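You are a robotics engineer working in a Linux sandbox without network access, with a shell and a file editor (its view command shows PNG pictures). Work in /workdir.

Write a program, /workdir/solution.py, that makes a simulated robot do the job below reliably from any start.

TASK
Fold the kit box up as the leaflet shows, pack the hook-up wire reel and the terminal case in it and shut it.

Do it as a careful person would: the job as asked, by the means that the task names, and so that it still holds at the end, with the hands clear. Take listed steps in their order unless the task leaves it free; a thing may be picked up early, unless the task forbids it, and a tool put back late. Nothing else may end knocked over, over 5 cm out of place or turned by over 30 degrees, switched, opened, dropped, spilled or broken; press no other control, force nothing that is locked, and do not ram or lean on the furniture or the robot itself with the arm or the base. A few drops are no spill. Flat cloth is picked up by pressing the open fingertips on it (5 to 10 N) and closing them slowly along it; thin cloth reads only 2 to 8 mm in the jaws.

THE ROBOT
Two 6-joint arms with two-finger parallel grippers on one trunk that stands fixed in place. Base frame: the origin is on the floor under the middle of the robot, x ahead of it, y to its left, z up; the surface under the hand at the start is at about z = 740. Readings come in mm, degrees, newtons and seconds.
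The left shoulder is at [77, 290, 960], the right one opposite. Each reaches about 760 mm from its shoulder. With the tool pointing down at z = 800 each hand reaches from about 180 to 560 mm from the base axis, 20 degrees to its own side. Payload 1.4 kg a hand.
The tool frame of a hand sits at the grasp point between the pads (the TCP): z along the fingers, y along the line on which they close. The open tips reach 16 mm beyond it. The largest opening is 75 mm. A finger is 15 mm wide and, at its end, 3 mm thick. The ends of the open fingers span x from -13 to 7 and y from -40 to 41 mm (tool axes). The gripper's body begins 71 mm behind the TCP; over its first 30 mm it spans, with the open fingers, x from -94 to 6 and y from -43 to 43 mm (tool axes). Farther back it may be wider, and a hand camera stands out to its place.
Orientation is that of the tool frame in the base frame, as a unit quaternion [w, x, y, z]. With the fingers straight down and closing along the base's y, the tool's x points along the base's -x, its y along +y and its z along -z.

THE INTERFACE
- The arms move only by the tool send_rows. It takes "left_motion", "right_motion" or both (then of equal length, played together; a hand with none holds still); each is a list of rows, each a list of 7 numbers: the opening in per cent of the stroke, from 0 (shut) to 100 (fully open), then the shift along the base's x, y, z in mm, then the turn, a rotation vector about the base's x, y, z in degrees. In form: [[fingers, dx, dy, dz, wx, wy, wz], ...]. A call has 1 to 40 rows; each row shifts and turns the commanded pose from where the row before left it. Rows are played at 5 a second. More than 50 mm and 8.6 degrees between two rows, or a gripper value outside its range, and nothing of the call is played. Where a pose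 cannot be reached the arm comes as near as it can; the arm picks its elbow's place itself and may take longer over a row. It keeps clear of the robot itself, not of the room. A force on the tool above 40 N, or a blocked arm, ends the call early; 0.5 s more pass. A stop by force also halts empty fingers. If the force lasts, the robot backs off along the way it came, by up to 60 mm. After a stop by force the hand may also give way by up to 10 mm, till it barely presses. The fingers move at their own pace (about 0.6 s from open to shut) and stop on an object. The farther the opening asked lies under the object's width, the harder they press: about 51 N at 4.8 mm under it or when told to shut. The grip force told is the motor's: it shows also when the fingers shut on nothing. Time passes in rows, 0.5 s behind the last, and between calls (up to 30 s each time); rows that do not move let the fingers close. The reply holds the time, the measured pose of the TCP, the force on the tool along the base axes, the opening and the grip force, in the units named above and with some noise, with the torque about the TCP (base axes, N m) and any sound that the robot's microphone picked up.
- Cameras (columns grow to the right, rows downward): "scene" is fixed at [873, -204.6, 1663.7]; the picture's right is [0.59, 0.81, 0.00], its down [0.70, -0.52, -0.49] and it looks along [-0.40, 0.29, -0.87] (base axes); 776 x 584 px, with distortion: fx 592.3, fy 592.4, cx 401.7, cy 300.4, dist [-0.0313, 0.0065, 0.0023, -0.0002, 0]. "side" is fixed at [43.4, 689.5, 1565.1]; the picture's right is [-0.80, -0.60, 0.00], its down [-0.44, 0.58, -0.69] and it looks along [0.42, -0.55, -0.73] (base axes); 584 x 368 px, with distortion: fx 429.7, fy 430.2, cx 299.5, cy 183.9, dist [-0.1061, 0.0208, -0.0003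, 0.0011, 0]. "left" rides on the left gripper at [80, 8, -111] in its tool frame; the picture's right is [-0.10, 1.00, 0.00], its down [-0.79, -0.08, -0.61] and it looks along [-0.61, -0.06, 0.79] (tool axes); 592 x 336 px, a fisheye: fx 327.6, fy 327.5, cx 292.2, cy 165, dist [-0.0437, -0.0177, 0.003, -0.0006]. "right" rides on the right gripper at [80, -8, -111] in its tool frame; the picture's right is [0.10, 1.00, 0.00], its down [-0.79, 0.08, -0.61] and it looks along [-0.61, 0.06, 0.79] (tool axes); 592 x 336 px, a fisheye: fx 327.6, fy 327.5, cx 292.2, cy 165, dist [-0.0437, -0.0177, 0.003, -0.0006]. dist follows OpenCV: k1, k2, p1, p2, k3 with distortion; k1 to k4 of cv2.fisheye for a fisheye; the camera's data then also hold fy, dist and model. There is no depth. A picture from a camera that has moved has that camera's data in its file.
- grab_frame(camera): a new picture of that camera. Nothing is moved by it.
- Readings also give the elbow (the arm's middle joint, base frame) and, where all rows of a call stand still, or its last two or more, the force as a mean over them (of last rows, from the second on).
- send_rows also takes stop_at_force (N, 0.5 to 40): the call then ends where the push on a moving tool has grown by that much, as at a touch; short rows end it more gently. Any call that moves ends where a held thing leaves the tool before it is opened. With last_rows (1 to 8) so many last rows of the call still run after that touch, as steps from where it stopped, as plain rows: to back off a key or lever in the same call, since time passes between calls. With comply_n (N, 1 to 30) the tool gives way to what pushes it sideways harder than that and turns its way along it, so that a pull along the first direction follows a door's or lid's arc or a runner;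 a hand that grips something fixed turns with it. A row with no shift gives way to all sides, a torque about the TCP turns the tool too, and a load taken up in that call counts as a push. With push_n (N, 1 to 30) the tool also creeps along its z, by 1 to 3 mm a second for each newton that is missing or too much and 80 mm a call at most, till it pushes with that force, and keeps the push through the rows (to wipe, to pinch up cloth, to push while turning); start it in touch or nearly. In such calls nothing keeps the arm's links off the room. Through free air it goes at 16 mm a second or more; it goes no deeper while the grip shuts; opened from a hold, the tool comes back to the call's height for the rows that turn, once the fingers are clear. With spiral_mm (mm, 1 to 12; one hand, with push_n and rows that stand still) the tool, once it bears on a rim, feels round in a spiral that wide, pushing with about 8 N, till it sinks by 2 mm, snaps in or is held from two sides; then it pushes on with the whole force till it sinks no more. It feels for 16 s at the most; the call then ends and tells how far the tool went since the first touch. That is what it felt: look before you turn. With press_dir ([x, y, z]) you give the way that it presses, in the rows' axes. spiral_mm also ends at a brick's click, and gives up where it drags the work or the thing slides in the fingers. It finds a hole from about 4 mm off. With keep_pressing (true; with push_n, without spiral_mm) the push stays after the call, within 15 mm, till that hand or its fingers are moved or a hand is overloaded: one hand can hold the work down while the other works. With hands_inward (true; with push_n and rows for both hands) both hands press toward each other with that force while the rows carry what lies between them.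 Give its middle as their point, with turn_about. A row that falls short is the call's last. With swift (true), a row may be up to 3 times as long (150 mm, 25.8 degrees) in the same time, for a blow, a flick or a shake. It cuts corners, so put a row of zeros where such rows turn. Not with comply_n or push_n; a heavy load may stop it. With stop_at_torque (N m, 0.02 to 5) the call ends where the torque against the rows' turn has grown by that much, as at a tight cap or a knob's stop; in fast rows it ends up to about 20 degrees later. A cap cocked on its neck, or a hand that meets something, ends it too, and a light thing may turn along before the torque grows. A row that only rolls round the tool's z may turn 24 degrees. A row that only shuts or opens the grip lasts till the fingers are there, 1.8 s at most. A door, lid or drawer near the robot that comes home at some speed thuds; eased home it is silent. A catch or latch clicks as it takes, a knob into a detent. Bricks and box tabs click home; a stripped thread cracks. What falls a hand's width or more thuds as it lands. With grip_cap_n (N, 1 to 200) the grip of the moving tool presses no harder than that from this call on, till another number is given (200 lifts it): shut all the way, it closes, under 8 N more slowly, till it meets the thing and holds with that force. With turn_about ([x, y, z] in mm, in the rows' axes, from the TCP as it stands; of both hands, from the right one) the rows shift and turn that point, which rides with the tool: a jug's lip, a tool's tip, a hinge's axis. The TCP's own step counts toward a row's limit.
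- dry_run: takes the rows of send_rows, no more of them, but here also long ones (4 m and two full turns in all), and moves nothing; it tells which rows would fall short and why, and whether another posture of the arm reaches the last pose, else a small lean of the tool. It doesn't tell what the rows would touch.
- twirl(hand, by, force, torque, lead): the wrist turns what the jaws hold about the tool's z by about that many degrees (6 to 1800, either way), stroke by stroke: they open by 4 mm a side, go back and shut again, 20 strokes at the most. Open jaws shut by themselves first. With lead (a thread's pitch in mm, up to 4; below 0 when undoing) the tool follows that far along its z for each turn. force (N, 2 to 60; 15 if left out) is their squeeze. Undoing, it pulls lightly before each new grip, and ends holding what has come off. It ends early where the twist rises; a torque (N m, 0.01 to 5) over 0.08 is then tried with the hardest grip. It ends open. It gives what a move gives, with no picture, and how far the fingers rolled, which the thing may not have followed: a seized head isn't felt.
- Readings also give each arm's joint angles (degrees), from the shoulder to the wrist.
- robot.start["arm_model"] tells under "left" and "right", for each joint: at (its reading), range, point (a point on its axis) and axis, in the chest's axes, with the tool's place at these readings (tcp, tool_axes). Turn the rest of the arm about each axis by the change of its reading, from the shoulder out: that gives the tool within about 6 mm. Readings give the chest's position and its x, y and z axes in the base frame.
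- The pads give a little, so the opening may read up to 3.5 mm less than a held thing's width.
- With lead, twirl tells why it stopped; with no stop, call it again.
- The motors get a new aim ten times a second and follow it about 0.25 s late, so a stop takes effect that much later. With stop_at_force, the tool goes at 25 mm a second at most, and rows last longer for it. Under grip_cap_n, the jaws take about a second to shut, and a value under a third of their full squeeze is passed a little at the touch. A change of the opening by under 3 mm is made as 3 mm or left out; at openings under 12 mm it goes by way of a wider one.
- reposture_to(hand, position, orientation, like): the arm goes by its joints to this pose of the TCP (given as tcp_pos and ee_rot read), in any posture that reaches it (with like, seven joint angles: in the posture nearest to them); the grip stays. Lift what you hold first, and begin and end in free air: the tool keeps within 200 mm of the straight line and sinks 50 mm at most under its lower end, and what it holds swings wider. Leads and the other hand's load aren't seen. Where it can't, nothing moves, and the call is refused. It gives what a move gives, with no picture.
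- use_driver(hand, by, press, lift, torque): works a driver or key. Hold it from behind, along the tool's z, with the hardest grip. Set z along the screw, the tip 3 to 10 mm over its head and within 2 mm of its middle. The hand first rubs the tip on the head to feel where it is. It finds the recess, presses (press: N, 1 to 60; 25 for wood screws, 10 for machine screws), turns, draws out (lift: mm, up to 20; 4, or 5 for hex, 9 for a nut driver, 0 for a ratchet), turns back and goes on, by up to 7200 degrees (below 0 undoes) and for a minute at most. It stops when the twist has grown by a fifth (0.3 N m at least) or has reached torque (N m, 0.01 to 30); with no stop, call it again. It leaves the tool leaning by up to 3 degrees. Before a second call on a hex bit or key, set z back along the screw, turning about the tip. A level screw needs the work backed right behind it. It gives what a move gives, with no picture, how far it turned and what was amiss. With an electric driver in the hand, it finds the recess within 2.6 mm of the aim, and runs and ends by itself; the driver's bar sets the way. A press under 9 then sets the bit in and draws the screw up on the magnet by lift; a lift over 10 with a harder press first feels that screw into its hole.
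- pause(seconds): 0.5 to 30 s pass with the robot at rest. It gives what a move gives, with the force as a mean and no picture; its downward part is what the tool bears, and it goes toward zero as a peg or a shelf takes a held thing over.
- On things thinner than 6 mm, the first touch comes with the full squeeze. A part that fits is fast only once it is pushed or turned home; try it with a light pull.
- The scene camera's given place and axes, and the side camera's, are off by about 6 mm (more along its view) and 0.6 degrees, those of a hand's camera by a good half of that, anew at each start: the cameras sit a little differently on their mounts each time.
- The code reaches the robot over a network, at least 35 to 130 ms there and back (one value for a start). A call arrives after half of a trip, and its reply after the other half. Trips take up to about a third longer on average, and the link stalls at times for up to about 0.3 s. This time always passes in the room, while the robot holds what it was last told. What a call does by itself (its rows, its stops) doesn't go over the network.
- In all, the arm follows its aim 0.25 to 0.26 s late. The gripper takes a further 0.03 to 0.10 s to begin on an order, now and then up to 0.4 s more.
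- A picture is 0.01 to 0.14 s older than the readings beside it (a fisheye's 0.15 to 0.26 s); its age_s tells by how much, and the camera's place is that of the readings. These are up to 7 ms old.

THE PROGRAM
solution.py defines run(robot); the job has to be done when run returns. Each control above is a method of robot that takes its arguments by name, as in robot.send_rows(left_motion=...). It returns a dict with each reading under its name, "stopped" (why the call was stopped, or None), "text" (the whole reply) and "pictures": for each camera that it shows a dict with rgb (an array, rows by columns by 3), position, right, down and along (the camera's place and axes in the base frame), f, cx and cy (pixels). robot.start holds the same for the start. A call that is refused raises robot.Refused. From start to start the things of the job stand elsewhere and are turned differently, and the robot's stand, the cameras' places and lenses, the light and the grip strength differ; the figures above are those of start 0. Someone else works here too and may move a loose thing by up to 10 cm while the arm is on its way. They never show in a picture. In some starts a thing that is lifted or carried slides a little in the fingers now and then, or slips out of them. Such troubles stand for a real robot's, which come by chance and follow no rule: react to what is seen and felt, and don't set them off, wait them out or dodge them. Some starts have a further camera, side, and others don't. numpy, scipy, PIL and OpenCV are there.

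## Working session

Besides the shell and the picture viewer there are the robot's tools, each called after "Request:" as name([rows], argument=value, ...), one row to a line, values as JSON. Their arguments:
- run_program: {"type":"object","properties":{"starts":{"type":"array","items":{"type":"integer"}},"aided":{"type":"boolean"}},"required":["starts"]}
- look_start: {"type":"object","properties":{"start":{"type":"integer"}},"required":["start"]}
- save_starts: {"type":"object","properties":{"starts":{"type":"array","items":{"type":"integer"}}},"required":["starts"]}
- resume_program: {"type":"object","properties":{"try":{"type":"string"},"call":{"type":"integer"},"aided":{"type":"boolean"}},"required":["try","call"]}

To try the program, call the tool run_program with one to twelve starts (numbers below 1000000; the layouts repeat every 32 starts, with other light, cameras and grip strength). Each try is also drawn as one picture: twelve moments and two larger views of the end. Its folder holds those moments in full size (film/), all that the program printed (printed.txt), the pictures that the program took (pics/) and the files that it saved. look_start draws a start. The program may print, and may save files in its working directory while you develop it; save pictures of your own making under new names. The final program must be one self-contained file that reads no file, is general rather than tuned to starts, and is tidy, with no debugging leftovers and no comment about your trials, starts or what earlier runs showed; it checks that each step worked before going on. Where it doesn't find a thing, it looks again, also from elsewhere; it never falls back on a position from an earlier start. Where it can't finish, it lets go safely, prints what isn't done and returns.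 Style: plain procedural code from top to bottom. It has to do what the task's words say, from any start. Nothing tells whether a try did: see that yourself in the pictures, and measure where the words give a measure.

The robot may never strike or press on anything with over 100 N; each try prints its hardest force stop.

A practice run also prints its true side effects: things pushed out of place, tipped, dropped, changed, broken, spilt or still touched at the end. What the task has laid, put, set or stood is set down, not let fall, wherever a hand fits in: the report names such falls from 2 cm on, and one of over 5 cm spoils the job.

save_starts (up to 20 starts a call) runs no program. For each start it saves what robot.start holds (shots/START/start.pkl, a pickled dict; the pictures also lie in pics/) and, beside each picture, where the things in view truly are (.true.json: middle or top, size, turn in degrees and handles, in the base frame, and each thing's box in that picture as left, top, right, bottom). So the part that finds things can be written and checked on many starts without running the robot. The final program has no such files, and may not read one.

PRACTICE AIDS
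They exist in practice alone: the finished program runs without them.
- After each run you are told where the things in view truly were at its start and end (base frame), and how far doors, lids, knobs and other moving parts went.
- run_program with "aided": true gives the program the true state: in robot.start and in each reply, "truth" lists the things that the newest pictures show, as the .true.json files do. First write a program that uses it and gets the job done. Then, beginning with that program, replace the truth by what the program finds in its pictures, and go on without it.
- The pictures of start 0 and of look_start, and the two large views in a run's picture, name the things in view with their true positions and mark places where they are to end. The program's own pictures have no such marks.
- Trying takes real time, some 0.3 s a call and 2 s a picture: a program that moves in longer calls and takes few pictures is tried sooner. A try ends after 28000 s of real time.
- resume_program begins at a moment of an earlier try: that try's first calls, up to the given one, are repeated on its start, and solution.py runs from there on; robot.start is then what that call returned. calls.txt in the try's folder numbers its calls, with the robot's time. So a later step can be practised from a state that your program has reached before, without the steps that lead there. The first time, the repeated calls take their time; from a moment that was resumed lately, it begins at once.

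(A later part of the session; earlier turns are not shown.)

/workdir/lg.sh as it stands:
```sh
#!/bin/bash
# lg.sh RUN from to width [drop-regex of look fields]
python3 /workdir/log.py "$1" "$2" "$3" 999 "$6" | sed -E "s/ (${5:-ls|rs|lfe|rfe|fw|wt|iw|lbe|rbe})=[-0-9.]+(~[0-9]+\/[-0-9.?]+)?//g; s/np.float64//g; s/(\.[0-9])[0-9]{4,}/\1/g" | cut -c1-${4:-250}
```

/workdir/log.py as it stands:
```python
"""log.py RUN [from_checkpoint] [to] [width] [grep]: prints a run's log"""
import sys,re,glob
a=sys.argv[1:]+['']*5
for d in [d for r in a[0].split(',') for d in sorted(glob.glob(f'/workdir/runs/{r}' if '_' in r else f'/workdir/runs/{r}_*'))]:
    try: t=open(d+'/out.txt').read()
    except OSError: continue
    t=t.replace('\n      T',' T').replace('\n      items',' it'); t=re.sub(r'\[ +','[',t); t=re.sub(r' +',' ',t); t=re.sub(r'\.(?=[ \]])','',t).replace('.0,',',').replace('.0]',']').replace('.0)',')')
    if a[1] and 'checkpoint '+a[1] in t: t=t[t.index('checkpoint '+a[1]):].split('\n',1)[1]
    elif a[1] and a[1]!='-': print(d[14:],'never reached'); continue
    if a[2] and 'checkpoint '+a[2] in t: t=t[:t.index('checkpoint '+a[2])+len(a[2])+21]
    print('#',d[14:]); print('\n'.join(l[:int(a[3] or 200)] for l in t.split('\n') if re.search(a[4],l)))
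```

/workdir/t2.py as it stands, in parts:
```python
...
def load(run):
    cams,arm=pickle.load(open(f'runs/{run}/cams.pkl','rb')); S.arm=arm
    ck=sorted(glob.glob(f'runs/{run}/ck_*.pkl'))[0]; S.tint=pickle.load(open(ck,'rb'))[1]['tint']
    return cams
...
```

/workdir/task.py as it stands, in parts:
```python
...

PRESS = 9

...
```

Request:
resume_program(try="066_start45", call=103, aided=true)

```text
start 45: the program ran to its end; ended at 267 s after 69 calls; force stops 0; side effects: none; picture: runs/068_start45/film.png
truly, at the start (base frame, mm): kit box middle [452.0, -3.0, 741.0], turned -64.0 degrees; hook-up wire reel middle [389.0, -223.0, 749.0], turned -105.0 degrees; kit box inside top [454.0, -2.0, 743.0], turned -64.0 degrees; terminal case middle [405.0, 258.0, 749.0], turned -104.0 degrees; kit box left side middle [405.0, 92.0, 741.0], turned to -0.0 degrees (shut 90.0, open 0.0); kit box left front ear middle [323.0, 51.0, 741.0], turned to -0.0 degrees (shut 90.0, open 0.0); kit box left back ear middle [486.0, 132.0, 741.0], turned to 0.0 degrees (shut 90.0, open 0.0); kit box left lid wing middle [571.0, 162.0, 741.0], turned to 0.0 degrees (shut 90.0, open 0.0); kit box front wall middle [371.0, -43.0, 741.0], turned to -0.0 degrees (shut 90.0, open 0.0); kit box back wall middle [534.0, 37.0, 741.0], turned to -0.0 degrees (shut 90.0, open 0.0); kit box wall top middle [346.0, -55.0, 741.0], turned to -0.0 degrees (shut 90.0, open 0.0); kit box inner wall middle [322.0, -67.0, 741.0], turned to 0.0 degrees (shut 90.0, open 0.0); kit box lid middle [610.0, 75.0, 741.0], turned to -0.0 degrees (shut 90.0, open 0.0); kit box right side middle [499.0, -97.0, 741.0], turned to -0.0 degrees (shut 90.0, open 0.0); kit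 box right front ear middle [416.0, -138.0, 741.0], turned to -0.0 degrees (shut 90.0, open 0.0); kit box right back ear middle [580.0, -57.0, 741.0], turned to 0.0 degrees (shut 90.0, open 0.0)
truly, at the end (base frame, mm): kit box middle [356.0, -21.0, 741.0], turned -87.0 degrees; hook-up wire reel middle [306.0, -289.0, 749.0], turned -118.0 degrees; kit box inside top [357.0, -21.0, 743.0], turned -87.0 degrees; terminal case middle [312.0, 228.0, 749.0], turned -69.0 degrees; kit box right side middle [360.0, -105.0, 766.0], turned to 84.0 degrees (shut 90.0, open 0.0); kit box left side middle [352.0, 64.0, 766.0], turned to 83.2 degrees (shut 90.0, open 0.0); kit box right front ear middle [268.0, -111.0, 765.0], turned to -4.4 degrees (shut 90.0, open 0.0); kit box right back ear middle [450.0, -102.0, 765.0], turned to -4.4 degrees (shut 90.0, open 0.0); kit box left back ear middle [442.0, 68.0, 765.0], turned to -0.8 degrees (shut 90.0, open 0.0); kit box left front ear middle [259.0, 60.0, 765.0], turned to -0.8 degrees (shut 90.0, open 0.0); kit box front wall middle [265.0, -25.0, 742.0], turned to 0.0 degrees (shut 90.0, open 0.0); kit box back wall middle [446.0, -16.0, 742.0], turned to 0.1 degrees (shut 90.0, open 0.0); kit box wall top middle [238.0, -26.0, 742.0], turned to -0.0 degrees (shut 90.0, open 0.0); kit box inner wall middle [211.0, -28.0, 742.0], turned to -0.0 degrees (shut 90.0, open 0.0); kit box lid middle [532.0, -12.0, 742.0], turned to -0.1 degrees (shut 90.0, open 0.0); kit box right lid wing middle [539.0, -107.0, 742.0], turned to 0.0 degrees (shut 90.0, open 0.0)
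truly, parts that move: kit box left side turns from 90 (shut) to 0 (open) degrees: -0 at the start, -0 to 140.9 on the way, 83.2 at the end; kit box left front ear turns from 90 (shut) to 0 (open) degrees: -0 at the start, -13.3 to 0.1 on the way, -0.8 at the end; kit box left back ear turns from 90 (shut) to 0 (open) degrees: 0 at the start, -13.3 to 0.2 on the way, -0.8 at the end; kit box left lid wing turns from 90 (shut) to 0 (open) degrees: 0 at the start, 0 to 0 on the way, 0 at the end; kit box front wall turns from 90 (shut) to 0 (open) degrees: -0 at the start, -0 to -0 on the way, 0 at the end; kit box back wall turns from 90 (shut) to 0 (open) degrees: -0 at the start, -0 to 0.1 on the way, 0.1 at the end; kit box wall top turns from 90 (shut) to 0 (open) degrees: -0 at the start, -0 to -0 on the way, -0 at the end; kit box inner wall turns from 90 (shut) to 0 (open) degrees: 0 at the start, 0 to 0 on the way, -0 at the end
```

```bash
cd /workdir; cat runs/068*/out.txt | sed -E 's/np.float64//g; s/(\.[0-9])[0-9]{4,}/\1/g' | grep -E "seated|prise|look|SETB" | cut -c1-150; ./lg.sh 066_start43 tip_tray lock_front 200 "lbe|rbe" | head -52
```

```text
[108]   look l 194/310 off0.00 box [347.5 -15.7   3.8] err [-8.5  5.3  0.8] 
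[111]   seated l: tip[ -1.6 102.5   3.7] lag[-1.6  0.2  1.5] F[-2.4  9.5  0.5] w56.1
[112]   prise (14, 4) l: tip[ -1.  101.5  14.4] lag[-1.   0.3  0.5] F[-1.5  8.6 -2.7] w56.1
[113]   prise (21, 6) l: tip[ -1.  100.1  20.2] lag[-1.   0.4  0.7] F[ 0.2 10.9 -1.9] w56.3
[114]   prise (28, 6) l: tip[-1.1 97.2 27.2] lag[-1.1 -0.2  2.3] F[-1.8 10.1 -0.3] w56.1
[115]   prise (38, 5) l: tip[13.4 38.9 46.4] lag[ 13.4 -54.1  14.3] F[ 0.2 -0.1 -0.8] w55.2
[115] prised l: tip[13.4 38.9 46.4] lag[ 13.4 -54.1  14.3] F[ 0.2 -0.1 -0.8] w55.2
[119]   look l 220/323 off0.00 box [347.6 -15.6   3.7] err [-8.4  6.4  0.7] ls=12~1/11.1
[125]   look l 172/302 off0.00 box [347.2 -15.6   3.7] err [-8.8  6.4  0.7] ls=28~0/28.7
[136]   look l 302/402 off0.00 box [347.8 -14.7   3.4] err [-8.2  7.3  0.4] ls=87~0/83.2 lfe=-4~1/-0.9 lbe=-2~1/-0.9
[142]   look r 170/312 off0.00 box [345.8 -15.9   3.6] err [-10.2   5.1   0.6] ls=87~0/83.2 lfe=-4~1/-0.9 lbe=-3~1/-0.9
[145]   seated r: tip[  -5.1 -101.6    3.4] lag[-5.1  0.6  0.4] F[-2.5 -9.7  0.4] w55.6
[146]   prise (14, 4) r: tip[  -4.3 -100.8   13.5] lag[-4.3  0.5 -1.1] F[ -0.4 -10.3  -3.1] w55.9
[147]   prise (21, 6) r: tip[ -4.5 -98.4  21.9] lag[-4.5  1.2  1.6] F[ -1.6 -10.5  -0.6] w55.9
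[148]   prise (28, 6) r: tip[ -4.3 -94.3  30.7] lag[-4.3  3.1  5. ] F[-0.9 -9.8  0.8] w55.6
[149]   prise (38, 5) r: tip[ -4.6 -92.   33.8] lag[-4.6  1.   1. ] F[ -0.9 -10.2   2.8] w55.6
[149] prised r: tip[ -4.6 -92.   33.8] lag[-4.6  1.   1. ] F[ -0.9 -10.2   2.8] w55.6
[153]   look r 177/321 off0.00 box [345.5 -16.2   3.7] err [-10.5   4.8   0.7] ls=87~0/83.2 rs=14~1/13.9 lfe=-4~1/-0.8 lbe=-3~0/-0.9
[159]   look r 175/320 off0.00 box [345.  -16.4   3.7] err [-11.    4.6   0.7] ls=87~0/83.2 rs=30~0/30.0 lfe=-4~1/-0.8 lbe=-3~0/-0.9
[170]   look r 278/401 off0.00 box [347.1 -16.    4. ] err [-8.9  5.   1. ] ls=87~0/83.2 rs=86~0/84.0 lfe=-4~1/-0.8 rfe=-4~1/-4.4 lbe=-3~0/-0.8 rbe=-4
# 066_start43
[229] (88, 8, 8, 2.7, 26) l: tip[-82.3 22.6 77 ] lag[-5.4 0.6 -4.3] F[-3.5 -1.4 -0.5] w26.2 T bw=0.1 fw=69.6 iw=2.6 rfe=85.2 rs=81.3 wt=4.2 box=(434, -7, 741, 0, 0)
[231] (90, 35, 12, 4.2) l: tip[-71.4 28.8 60 ] lag[-2.1 6.8 -10.2] F[-3.1 -0.2 0.6] w52.4 T fw=64.1 iw=1.9 wt=2.8
[233] (90, 68, 19, 4.2, 52, 3) l: tip[-84.6 38.4 28.8] lag[-24.7 16.4 -20.9] F[-2.4 0.9 1.7] w52.4 T fw=54.6 iw=2.7
[235] back 0 l: tip[-90.4 44.1 13.4] lag[-34.3 22.1 -25.9] F[-2.4 1.1 1 ] w52.4 T fw=53.0 lfe=82.4
[237] down l: tip[-89.5 40.5 11.3] lag[-29.1 18.5 -15.3] F[-0.1 1.8 2.9] w40.3 T fw=57.2 iw=8.7 lfe=80.9 ls=79.2 wt=9.4 box=(433, -7, 741, 1, 0)
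[241] deep l: tip[-56.5 28.3 11.3] lag[-6 6.3 -2.7] F[-1.2 0.3 4 ] w36.1 T fw=62.2 iw=5.7 lfe=80.2 ls=74.7 wt=6.2 box=(471, -18, 741, 6, 0)
[244] squeezed l: tip[-60.2 24.1 13.5] lag[2.8 2.1 -0.5] F[1.1 -0.6 0.1] w33.8 T fw=58.3 iw=8.8 lfe=78.1 ls=73.6 wt=8.8 box=(465, -24, 743, 4, 1)
[245] SETBACK the inner wall hasn't come down inside ['lock_front:586', 'roll_front:547', 'check:37'] T 
[253] look l 197/348 off0.00 box [497.4 -10.1 -1.1] err [11.4 -0.1 -0.1] ls=86~0/73.4 rs=87~0/81.3 lfe=89~0/71.4 fw=31~1/33.3 wt=6~3/1.3 iw=-3~3/1.4
[254] look r 198/348 off0.00 box [497.1 -12.6 -1.4] err [11.1 -2.6 -0.4] ls=86~0/73.4 rs=87~0/81.3 lfe=90~0/71.4 fw=31~1/33.3 wt=6~3/1.3 iw=-3~3/1.4
[259] (88, 8, 8, 2.7, 26) l: tip[-75.9 23.9 79.6] lag[1.1 1.9 -1.7] F[-5.3 -0 0.9] w25.5 T fw=92.0 iw=6.4 lfe=96.0 rfe=102.1 box=(486, -10, 741, -1, 0)
[261] (90, 35, 12, 4.2) l: tip[-67.6 23.3 69.5] lag[1.6 1.3 -0.7] F[-4.1 -0.5 4 ] w51.7 T fw=95.1 iw=12.9 lfe=107.8 rfe=129.5 rs=79.9 wt=29.9
[263] (90, 68, 19, 4.2, 52, 3) l: tip[-58.1 21.7 56.3] lag[1.9 -0.3 6.5] F[-3.2 1.6 7.6] w51.7 T iw=13.9 lfe=118.1 ls=77.8 rfe=126.1 rs=79.1 wt=55.6
[265] back 0 l: tip[-55.7 23 55.4] lag[0.5 1 16.1] F[-5.1 3.2 15.8] w51.7 T iw=16.7 lfe=119.8 ls=78.9 rfe=124.0 wt=56.9
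[267] back 12 l: tip[-57.7 20.2 55.4] lag[10.5 -1.8 16.1] F[-0.3 1.5 10.1] w52.1 T rfe=122.1 wt=58.4
[269] back -2 l: tip[-55.6 22.8 54.2] lag[-1.5 0.8 14.9] F[-5.9 3.7 13.9] w51.7 T lfe=121.3 ls=80.1 rfe=123.0 wt=59.7 box=(487, -10, 741, -1, 0)
[271] back 18 l: tip[-58.2 20.4 53.7] lag[15.9 -1.6 14.4] F[1.6 1.1 8.4] w52.1 T fw=94.1 rs=80.0 wt=60.7
[273] back 0 l: tip[-55.7 22.7 53.3] lag[0.5 0.7 14 ] F[-4.7 2.8 14.4] w51.7 T lfe=122.3 ls=81.0 rfe=123.8 wt=61.8
[275] back 18 l: tip[-58.5 20.4 52.8] lag[15.6 -1.6 13.5] F[0.4 0.9 8 ] w52.1 T rs=80.8 wt=62.5
[277] back 0 l: tip[-55.8 22.6 52.3] lag[0.3 0.6 13 ] F[-5.3 3.6 14.5] w51.7 T lfe=123.0 ls=81.7 wt=63.4
[279] down l: tip[-51.7 20.5 54.7] lag[8.7 -1.5 28.2] F[-1.4 3.7 15.6] w40.3 T iw=17.6 ls=82.4 rs=82.3 wt=64.6
[283] deep l: tip[-51.4 21.8 52.6] lag[-0.9 -0.2 38.6] F[-5.5 3.4 19.3] w36.5 T fw=92.6 lfe=124.8 ls=84.6 rfe=125.4 rs=84.6 wt=68.8
[286] squeezed l: tip[-43.5 15.4 53.7] lag[19.5 -6.6 39.7] F[-0.9 1.7 11 ] w0.0 T fw=91.4 iw=12.7 lfe=113.2 ls=86.2 rfe=111.9 rs=86.3 wt=74.8 box=(491, -13, 741, -1, 0)
[287] SETBACK the inner wall hasn't come down inside ['lock_front:586', 'roll_front:547', 'check:37'] T it [([314, -240, 749], 9, 0), ([296, 277, 749], -27, 0)] it [([314, -240, 749], 9, 0), ([296, 27
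[301] look l 211/240 off0.00 box [523 -8.4 -6.1] err [8 -1.4 -0.1] ls=86~0/84.2 rs=87~0/85.4 rfe=85~0/86.7 fw=56~1/54.0 wt=41~4/42.2 iw=7~4/7.2
[302] look r 253/294 off0.00 box [522.6 -10.1 -6.3] err [7.6 -3.1 -0.3] ls=86~0/84.2 rs=87~0/85.4 rfe=85~0/86.7 fw=56~1/54.0 wt=40~3/42.2 iw=8~4/7.2
[307] (88, 8, 8, 2.7, 26) l: tip[-56.1 24.7 71 ] lag[2.7 2.7 -3.6] F[-1.8 -0.3 1 ] w25.8 T fw=85.2 iw=8.2 lfe=88.9 ls=84.2 rfe=88.9 rs=85.2 wt=52.0 box=(515, -7, 741, -6, 0)
[309] (90, 35, 12, 4.2) l: tip[-60.9 25 64.1] lag[6.2 3 -4 ] F[1.4 0.2 0.2] w51.7 T iw=10.3 wt=59.9
[311] (90, 68, 19, 4.2, 52, 3) l: tip[-57.5 25.4 46.2] lag[2.5 3.4 -3.5] F[-0.3 1.1 3.3] w51.7 T fw=83.1 iw=16.0 ls=87.6 rs=87.6 wt=83.4
[313] back 0 l: tip[-57.3 26.1 37 ] lag[-1.2 4.1 -2.3] F[-0.8 1.2 6 ] w51.7 T fw=84.3 iw=26.4 ls=89.9 rs=89.8 wt=89.0
[315] down l: tip[-66 25.5 20.5] lag[-5.6 3.5 -6 ] F[2.2 -0.2 2.9] w40.3 T fw=88.7 iw=58.7 wt=97.4
[319] deep l: tip[-60.2 27.3 6.8] lag[-9.7 5.3 -7.2] F[-1.5 0.2 2 ] w34.6 T iw=54.7 wt=95.8 box=(508, -6, 741, -5, 0)
[322] squeezed l: tip[-64.1 25.1 8.1] lag[-1.1 3.1 -5.9] F[0.9 -0.7 -0.6] w8.7 T fw=89.9 iw=106.8 ls=88.5 rs=88.5 wt=73.4 box=(515, -10, 742, -6, 0)
[324] down 17 T iw=105.2 wt=75.1 box=(513, -9, 741, -6, 0)
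[326] down 21 T iw=102.5 wt=77.9 box=(513, -9, 742, -6, 0)
[328] down 25 T iw=100.6 wt=79.9
[330] !! ['heard: click, click']
[330] down 28 T 
[336] look r 135/272 off0.00 box [523.4 -10.6 -5.9] err [9.4 -1.6 0.1] ls=89~1/88.8 rs=88~0/88.8 lfe=91~1/89.6 rfe=91~1/89.6 fw=89~1/89.5 wt=80~3/79.5 iw=100~3/99.5
[338] pressed T iw=90.6 wt=88.6 box=(514, -9, 742, -6, 0)
[339] pressed r: tip[-66.4 1 50.4] lag[-3.9 1 -1.6] F[-0 -1.9 25.5] w0.0
[342] look l 213/244 off0.00 box [520.8 -10.6 -5.9] err [6.8 -1.6 0.1] lfe=90~1/? rfe=91~1/89.6 fw=90~1/89.4 wt=90~1/88.6 iw=90~1/90.5
[343] look r 247/281 off0.00 box [520.8 -11.6 -6 ] err [6.8 -2.6 0 ] lfe=90~1/? rfe=90~1/89.6 fw=90~1/89.4 wt=90~1/88.6 iw=90~1/90.5
== checkpoint lock_front call 343 
```

```bash
cd /workdir && sed -i 's/^PRESS = 9$/PRESS = 10/' task.py; ./lg.sh 066_start43 shift_tray425 tip_tray 250 "xx" | cut -c1-240; ls runs/066_start43/pics | grep -E '^2[23]'; for s in 36 40 42 44 46; do ./lg.sh 066_start$s tip_tray lock_front 200 "xx" | sed -n 2p; done
```

```text
# 066_start43
[191] held r: tip[-23.7 -48.5 32.6] lag[5.3 2.9 3.6] F[-1.5 -0.7 0.2] w0.0 T lbe=85.1 ls=83.8 rfe=147.4 rs=88.4 box=(417, -10, 741, 0, 0)
[198] look r 297/387 off0.00 box [426.6 -15.5 -0.1] err [9.6 -5.5 -0.1] ls=86~0/83.8 rs=87~0/85.5 rfe=84~3/86.7 lbe=84~0/85.0 rbe=86~0/87.2
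== checkpoint fold_earRf call 199 t=354.2 cpu=22
[205] held l: tip[-19.9 53.4 32 ] lag[9.1 2.1 3 ] F[-1.2 0.4 1 ] w0.0 T lfe=151.3 ls=85.7 rfe=86.7 rs=85.5 box=(417, -9, 741, 0, 0)
[212] look l 293/393 off0.00 box [425.7 -11.5 -1 ] err [8.7 -2.5 -1 ] ls=87~0/84.2 rs=87~0/85.5 lfe=89~0/88.9 rfe=84~1/86.7 lbe=84~0/85.0 rbe=85~0/87.2
== checkpoint fold_earLf call 213 t=391.0 cpu=22
[216] look r 106/217 off0.00 box [426 -11.9 -0.8] err [9 -2.9 -0.8] ls=86~0/84.2 rs=87~0/85.5 rfe=84~0/86.7 lbe=84~0/85.0 rbe=85~0/87.2
[219] tipped r: tip[-78.2 -95 10.9] lag[-20.2 -12.8 -16.8] F[1.6 1 3.8] w2.3 T bw=-0.8 fw=9.2 lfe=87.6 ls=83.7 rfe=77.6 rs=90.3 box=(370, -23, 743, 1, 1)
[224] look r 177/286 off0.00 box [444.6 -8.1 -0.7] err [10.6 -1.1 -0.7] ls=86~0/83.7 rs=87~0/85.6 lfe=89~0/87.5 rfe=84~0/77.6 rbe=85~0/86.9 fw=20~2/10.4
== checkpoint tip_tray call 224 
225_scene.json
225_scene.png
231_right.json
231_right.png
[236] (88, 8, 8, 2.7, 26) l: tip[-80.6 22.7 77 ] lag[-3.6 0.7 -4.3] F[-3.8 -0.3 0 ] w26.2 T bw=0.1 fw=90.6 iw=5.7 lfe=90.4 rbe=82.4 rfe=90.4 rs=84.9 wt=7.8 box=(439, -18, 741, -1, 0)
[221] (88, 8, 8, 2.7, 26) l: tip[-78.7 24.4 78.5] lag[-1.7 2.4 -2.8] F[-3.4 -0.7 0.7] w26.2 T bw=0.1 fw=90.6 iw=5.4 lfe=90.4 rfe=90.6 rs=83.0 wt=7.0 box=(454, -43, 741, 0, 0)
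[230] (88, 8, 8, 2.7, 26) l: tip[-76.8 23.8 79 ] lag[0.1 1.8 -2.3] F[-4 0.9 0.4] w25.9 T bw=0.1 fw=90.6 iw=7.4 lfe=90.7 rfe=90.6 wt=9.7 box=(453, 1, 741, -1, 0)
[231] (88, 8, 8, 2.7, 26) l: tip[-76.4 23.7 79.4] lag[0.5 1.7 -1.8] F[-4.2 1.5 0.8] w25.3 T bw=0.1 fw=90.6 iw=7.9 lfe=91.1 rfe=91.0 rs=84.2 wt=10.3 box=(454, -12, 741, 0, 0)
[251] (88, 8, 8, 2.7, 26) l: tip[-75 23.3 79.6] lag[2 1.3 -1.6] F[-4.3 3 1.2] w26.1 T bw=0.1 fw=90.8 iw=9.2 lfe=94.3 rfe=93.3 wt=11.7 box=(458, -18, 741, -1, 0)
```

```bash
cd /workdir && grep -h "tipped" -A1 runs/06[56]_start*/out.txt | grep -v "^--" | paste - - | sed -E 's/np.float64//g; s/tip\[[^]]*\]//; s/ +/ /g; s/(lbe|rbe|bw|ls|rs)=[-0-9.]+ //g' | cut -c1-150; grep -h -E "\] (lifted|up|under) " runs/066_start4[0-4]/out.txt | sed -E 's/tip\[[^]]*\]//g; s/ +/ /g' | cut -c1-150 | head -12
```

```text
[236] tipped r: lag[3.2 1.6 1.2] F[ 0.3 0. 11.1] w2.0	 T fw=45.6 lfe=86.8 rfe=87.9 box=(396.0, -74.0, 789.0, -1.0, 45)
[205] tipped r: lag[ 0.8 1.2 -0.4] F[1.7 1.6 6.7] w2.0	 T fw=45.0 lfe=88.1 rfe=87.1 box=(396.0, -50.0, 789.0, -1.0, 45)
[205] tipped r: lag[2.9 2.4 1.6] F[ 0.6 0.6 11.3] w2.0	 T fw=45.3 lfe=86.1 rfe=87.6 box=(402.0, -29.0, 789.0, -1.0, 45)
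[221] tipped r: lag[ 2.1 -1.3 -0.9] F[ 2.2 -0. 6. ] w2.2	 T fw=44.9 lfe=87.8 rfe=87.3 box=(411.0, -49.0, 788.0, -1.0, 45)
[231] tipped r: lag[ 2.2 3.1 -1.5] F[0.9 1.8 7.5] w2.1	 T fw=44.9 lfe=88.0 rfe=87.6 box=(411.0, -16.0, 788.0, -1.0, 45)
[226] tipped r: lag[2.3 1. 1.4] F[-0.4 0.2 12.5] w2.1	 T fw=45.3 lfe=87.0 rfe=86.7 box=(393.0, -18.0, 789.0, -1.0, 45)
[211] tipped r: lag[2.8 3.3 3.2] F[ 0.3 0.1 10.9] w2.0	 T fw=44.8 lfe=88.0 rfe=84.4 box=(410.0, -33.0, 788.0, 0.0, 45)
[220] tipped r: lag[4. 2.5 0.2] F[0.6 0.5 9.9] w2.1	 T fw=45.6 lfe=87.2 rfe=86.7 box=(410.0, -2.0, 789.0, -1.0, 45)
[219] tipped r: lag[-20.2 -12.8 -16.8] F[1.6 1. 3.8] w2.3	 T fw=9.2 lfe=87.6 rfe=77.6 box=(370.0, -23.0, 743.0, 1.0, 1)
[221] tipped r: lag[ 1.9 0.9 -0.7] F[2. 0.6 8.8] w2.1	 T fw=45.3 lfe=87.9 rfe=86.3 box=(408.0, -14.0, 789.0, 0.0, 45)
[241] tipped r: lag[-1.2 1.9 -0.3] F[0.9 0.8 8. ] w2.0	 T fw=45.1 lfe=87.8 rfe=87.5 box=(413.0, -24.0, 788.0, -1.0, 45)
[216] tipped r: lag[2.5 3. 3.2] F[ 0.2 -0.3 12.5] w2.2	 T fw=45.0 lfe=86.5 rfe=87.4 box=(411.0, -7.0, 788.0, -1.0, 45)
[210] tipped r: lag[0.9 1.7 2.1] F[0.8 0.3 8.9] w2.0	 T fw=45.0 lfe=87.6 rfe=86.3 box=(409.0, -7.0, 789.0, 0.0, 45)
[231] tipped r: lag[3.3 3.6 1. ] F[ 0.6 0.8 10.5] w2.0	 T fw=45.0 lfe=86.9 rfe=86.6 box=(407.0, -13.0, 788.0, -1.0, 45)
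[200] tipped r: lag[ 2.9 -0.7 1.9] F[1.8 1.4 8.8] w2.0	 T fw=45.0 lfe=87.2 rfe=88.7 box=(398.0, -77.0, 789.0, -2.0, 45)
[263] lifted l: lag[-0.4 1.9 -3.4] F[ 1.4 0. -1.4] w2.0
[266] under l: lag[-0.8 1.9 -3.4] F[ 0.8 -0.4 -1.3] w2.0 r: lag[ 1. 1.3 -0.2] F[-0.7 0.4 0.1] w46.6
[270] up l: lag[ 1.8 -1.1 -0.4] F[ 1.2 -0.5 14.4] w2.0 r: lag[-6.6 2.5 -2.7] F[ 1.9 -0.3 0.5] w43.9
[272] lifted l: lag[-3.5 2. -2.1] F[-0.2 -0.8 -1.2] w2.1
[275] under l: lag[-3.9 2.1 -2.2] F[ 1.1 -0.7 -0.4] w2.1 r: lag[-1.1 2. -1.8] F[-1. -1.3 0.7] w45.0
[279] up l: lag[-1.8 0.4 -2.7] F[ 0. 0.1 13.3] w2.1 r: lag[-7.8 2.9 -2.5] F[1.1 0.4 0.3] w45.1
[349] lifted l: lag[-2.9 3.6 -3.2] F[ 1.3 -1. -0.4] w2.3
[352] under l: lag[-3.3 3.6 -3.1] F[ 1. -0.7 0. ] w2.3 r: lag[-1.6 2.8 -2. ] F[-1.1 -0.1 0. ] w44.8
[356] up l: lag[ 0.1 -1.6 -1.3] F[ 0.4 -1.2 14.7] w2.3 r: lag[-9.2 5. -2.3] F[ 1.5 0.7 -0.1] w45.2
[277] lifted l: lag[-2.5 3.8 -3.6] F[ 0.7 -1.1 -1.4] w2.1
[280] under l: lag[-2.8 3.9 -3.6] F[ 0.5 -1.2 -1.1] w2.1 r: lag[-1.6 0.5 -1. ] F[-1.5 -1. 0.6] w45.0
[284] up l: lag[ 1.5 -0.5 -1.6] F[ 0. 1. 14.3] w2.1 r: lag[-8.8 0.9 -3.1] F[ 2.1 0.3 -0.1] w45.1
```

```bash
cd /workdir && ./lg.sh 066_start41 map_table clear_itemcase 200 "xx" | sed -n '12,30p' | cut -c1-200; cat > t11.py <<'EOF'
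import pickle,glob,numpy as np,shots
for n in range(32):
    try: T=shots.load(n)
    except Exception as e: continue
    print(n,*[(k[:4],[int(v) for v in T[k]['centre'][:2]],int(T[k]['yaw']+90)) for k in('kit box','hook-up wire reel','terminal case') if k in T],end=' | ' if n%2==0 else '\n')
EOF
python3 t11.py | tr -d "'[](),"
```

```text
[64] look r 323/349 off0.00 box [471.4 85.1 -19.4] err [5.4 1.1 -0.4] it [([293, -264, 749], -32, 0), ([397, 383, 749], 2, 0)] it [([293, -264, 749], -32, 0), ([397, 383, 749], 2, 0)] it [([293, -264,
[72] terminal case [399.3 388 2 ] [65, 30, 0] it [([293, -264, 749], -32, 0), ([397, 383, 749], 2, 0)]
[74] terminal case [398.4 389.3 182 ] [30, 0] it [([293, -264, 749], -32, 0), ([397, 383, 749], 2, 0)]
[76] terminal case [398.9 385.3 2 ] [0]
[76] SETBACK the left hand can't reach [399 388 768] ['clear_item:231', 'pick:194', 'move:329', 'plan_rows:316', 'rows_to:295'] T it [([293, -264, 749], -32, 0), ([397, 383, 749], 2, 0)] it [([293, -2
[90] look l 320/324 off0.00 box [471.5 87.1 -19.3] err [5.5 3.1 -0.3] 
[91] look r 320/341 off0.00 box [471 85.8 -19.3] err [5 1.8 -0.3] it [([293, -264, 749], -32, 0), ([397, 383, 749], 2, 0)] it [([293, -264, 749], -32, 0), ([397, 383, 749], 2, 0)] it [([293, -264, 749
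[99] terminal case [398.4 387.6 2 ] [65, 30, 0] it [([293, -264, 749], -32, 0), ([397, 383, 749], 2, 0)]
[101] terminal case [398.4 388.9 182 ] [30, 0] it [([293, -264, 749], -32, 0), ([397, 383, 749], 2, 0)]
[103] terminal case [398.4 384.9 2 ] [0]
[103] SETBACK the left hand can't reach [398 388 768] ['clear_item:231', 'pick:194', 'move:329', 'plan_rows:316', 'rows_to:295'] T it [([293, -264, 749], -32, 0), ([397, 383, 749], 2, 0)] it [([293, -
[117] look l 313/316 off0.00 box [471.3 85.9 -19.3] err [5.3 1.9 -0.3] 
[118] look r 319/343 off0.00 box [471.1 85.2 -19.3] err [5.1 1.2 -0.3] it [([293, -264, 749], -32, 0), ([397, 383, 749], 2, 0)] it [([293, -264, 749], -32, 0), ([397, 383, 749], 2, 0)] it [([293, -264
[126] terminal case [398.4 387.6 2 ] [65, 30, 0] it [([293, -264, 749], -32, 0), ([397, 383, 749], 2, 0)]
[128] terminal case [398 388.9 182 ] [30, 0] it [([293, -264, 749], -32, 0), ([397, 383, 749], 2, 0)]
[130] terminal case [398 384.9 2 ] [0]
[130] SETBACK the left hand can't reach [398 388 768] ['clear_item:231', 'pick:194', 'move:329', 'plan_rows:316', 'rows_to:295'] T 
FAILED GiveUp('it went wrong too often') ['attempt:902'] T box=(466, 84, 741, -19, 0)

0 kit  400 -46 -13 hook 387 -248 -38 term 378 189 -7 | 1 kit  411 -123 -34 hook 291 -289 -2 term 315 158 -10
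2 kit  427 -41 26 hook 312 -229 1 term 331 216 1 | 3 kit  396 21 16 hook 307 -210 -13 term 303 244 35
4 kit  457 -38 -17 hook 452 -239 -11 term 416 273 20 | 5 kit  433 45 -13 hook 353 -128 -5 term 318 271 9
6 kit  322 -133 -5 hook 344 -319 6 term 335 183 27 | 7 kit  488 -53 -25 hook 367 -246 -17 term 396 218 -6
8 kit  358 -81 5 hook 370 -334 14 term 393 171 16 | 9 kit  466 83 -19 hook 391 -109 -5 term 397 383 2
10 kit  432 89 35 hook 287 -124 -3 term 299 383 17 | 11 kit  335 -8 -26 hook 314 -240 9 term 296 277 -27
12 kit  443 -77 11 hook 390 -268 3 term 394 233 -16 | 13 kit  452 -3 26 hook 389 -223 -15 term 405 258 -14
14 kit  489 126 20 hook 389 -149 16 term 351 279 -21 | 15 kit  420 -47 -16 hook 369 -232 18 term 379 193 -27
16 kit  353 162 -9 hook 313 -76 32 term 327 367 9 | 17 kit  465 -31 -20 hook 380 -242 -30 term 358 195 15
18 kit  414 -38 -13 hook 304 -292 -36 term 326 179 4 | 19 kit  436 -34 9 hook 320 -275 28 term 303 196 -14
20 kit  452 -39 16 hook 367 -229 -5 term 364 194 8 | 21 kit  377 -117 34 hook 311 -328 3 term 310 181 -10
22 kit  358 83 -16 hook 303 -191 -13 term 343 294 -1 | 23 kit  440 -22 -27 hook 419 -236 12 term 441 265 24
24 kit  358 115 -17 hook 303 -188 16 term 301 315 5 | 25 kit  444 25 -25 hook 361 -179 7 term 386 272 -19
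26 kit  413 110 1 hook 328 -179 -5 term 303 286 10 | 27 kit  397 -43 40 hook 379 -276 12 term 382 205 -6
28 kit  363 -56 -10 hook 360 -267 7 term 391 222 -29 | 29 kit  343 55 -25 hook 337 -143 -23 term 302 286 13
30 kit  344 39 -32 hook 293 -147 -15 term 292 307 -32 | 31 kit  424 14 -13 hook 290 -246 -21 term 311 224 4
```

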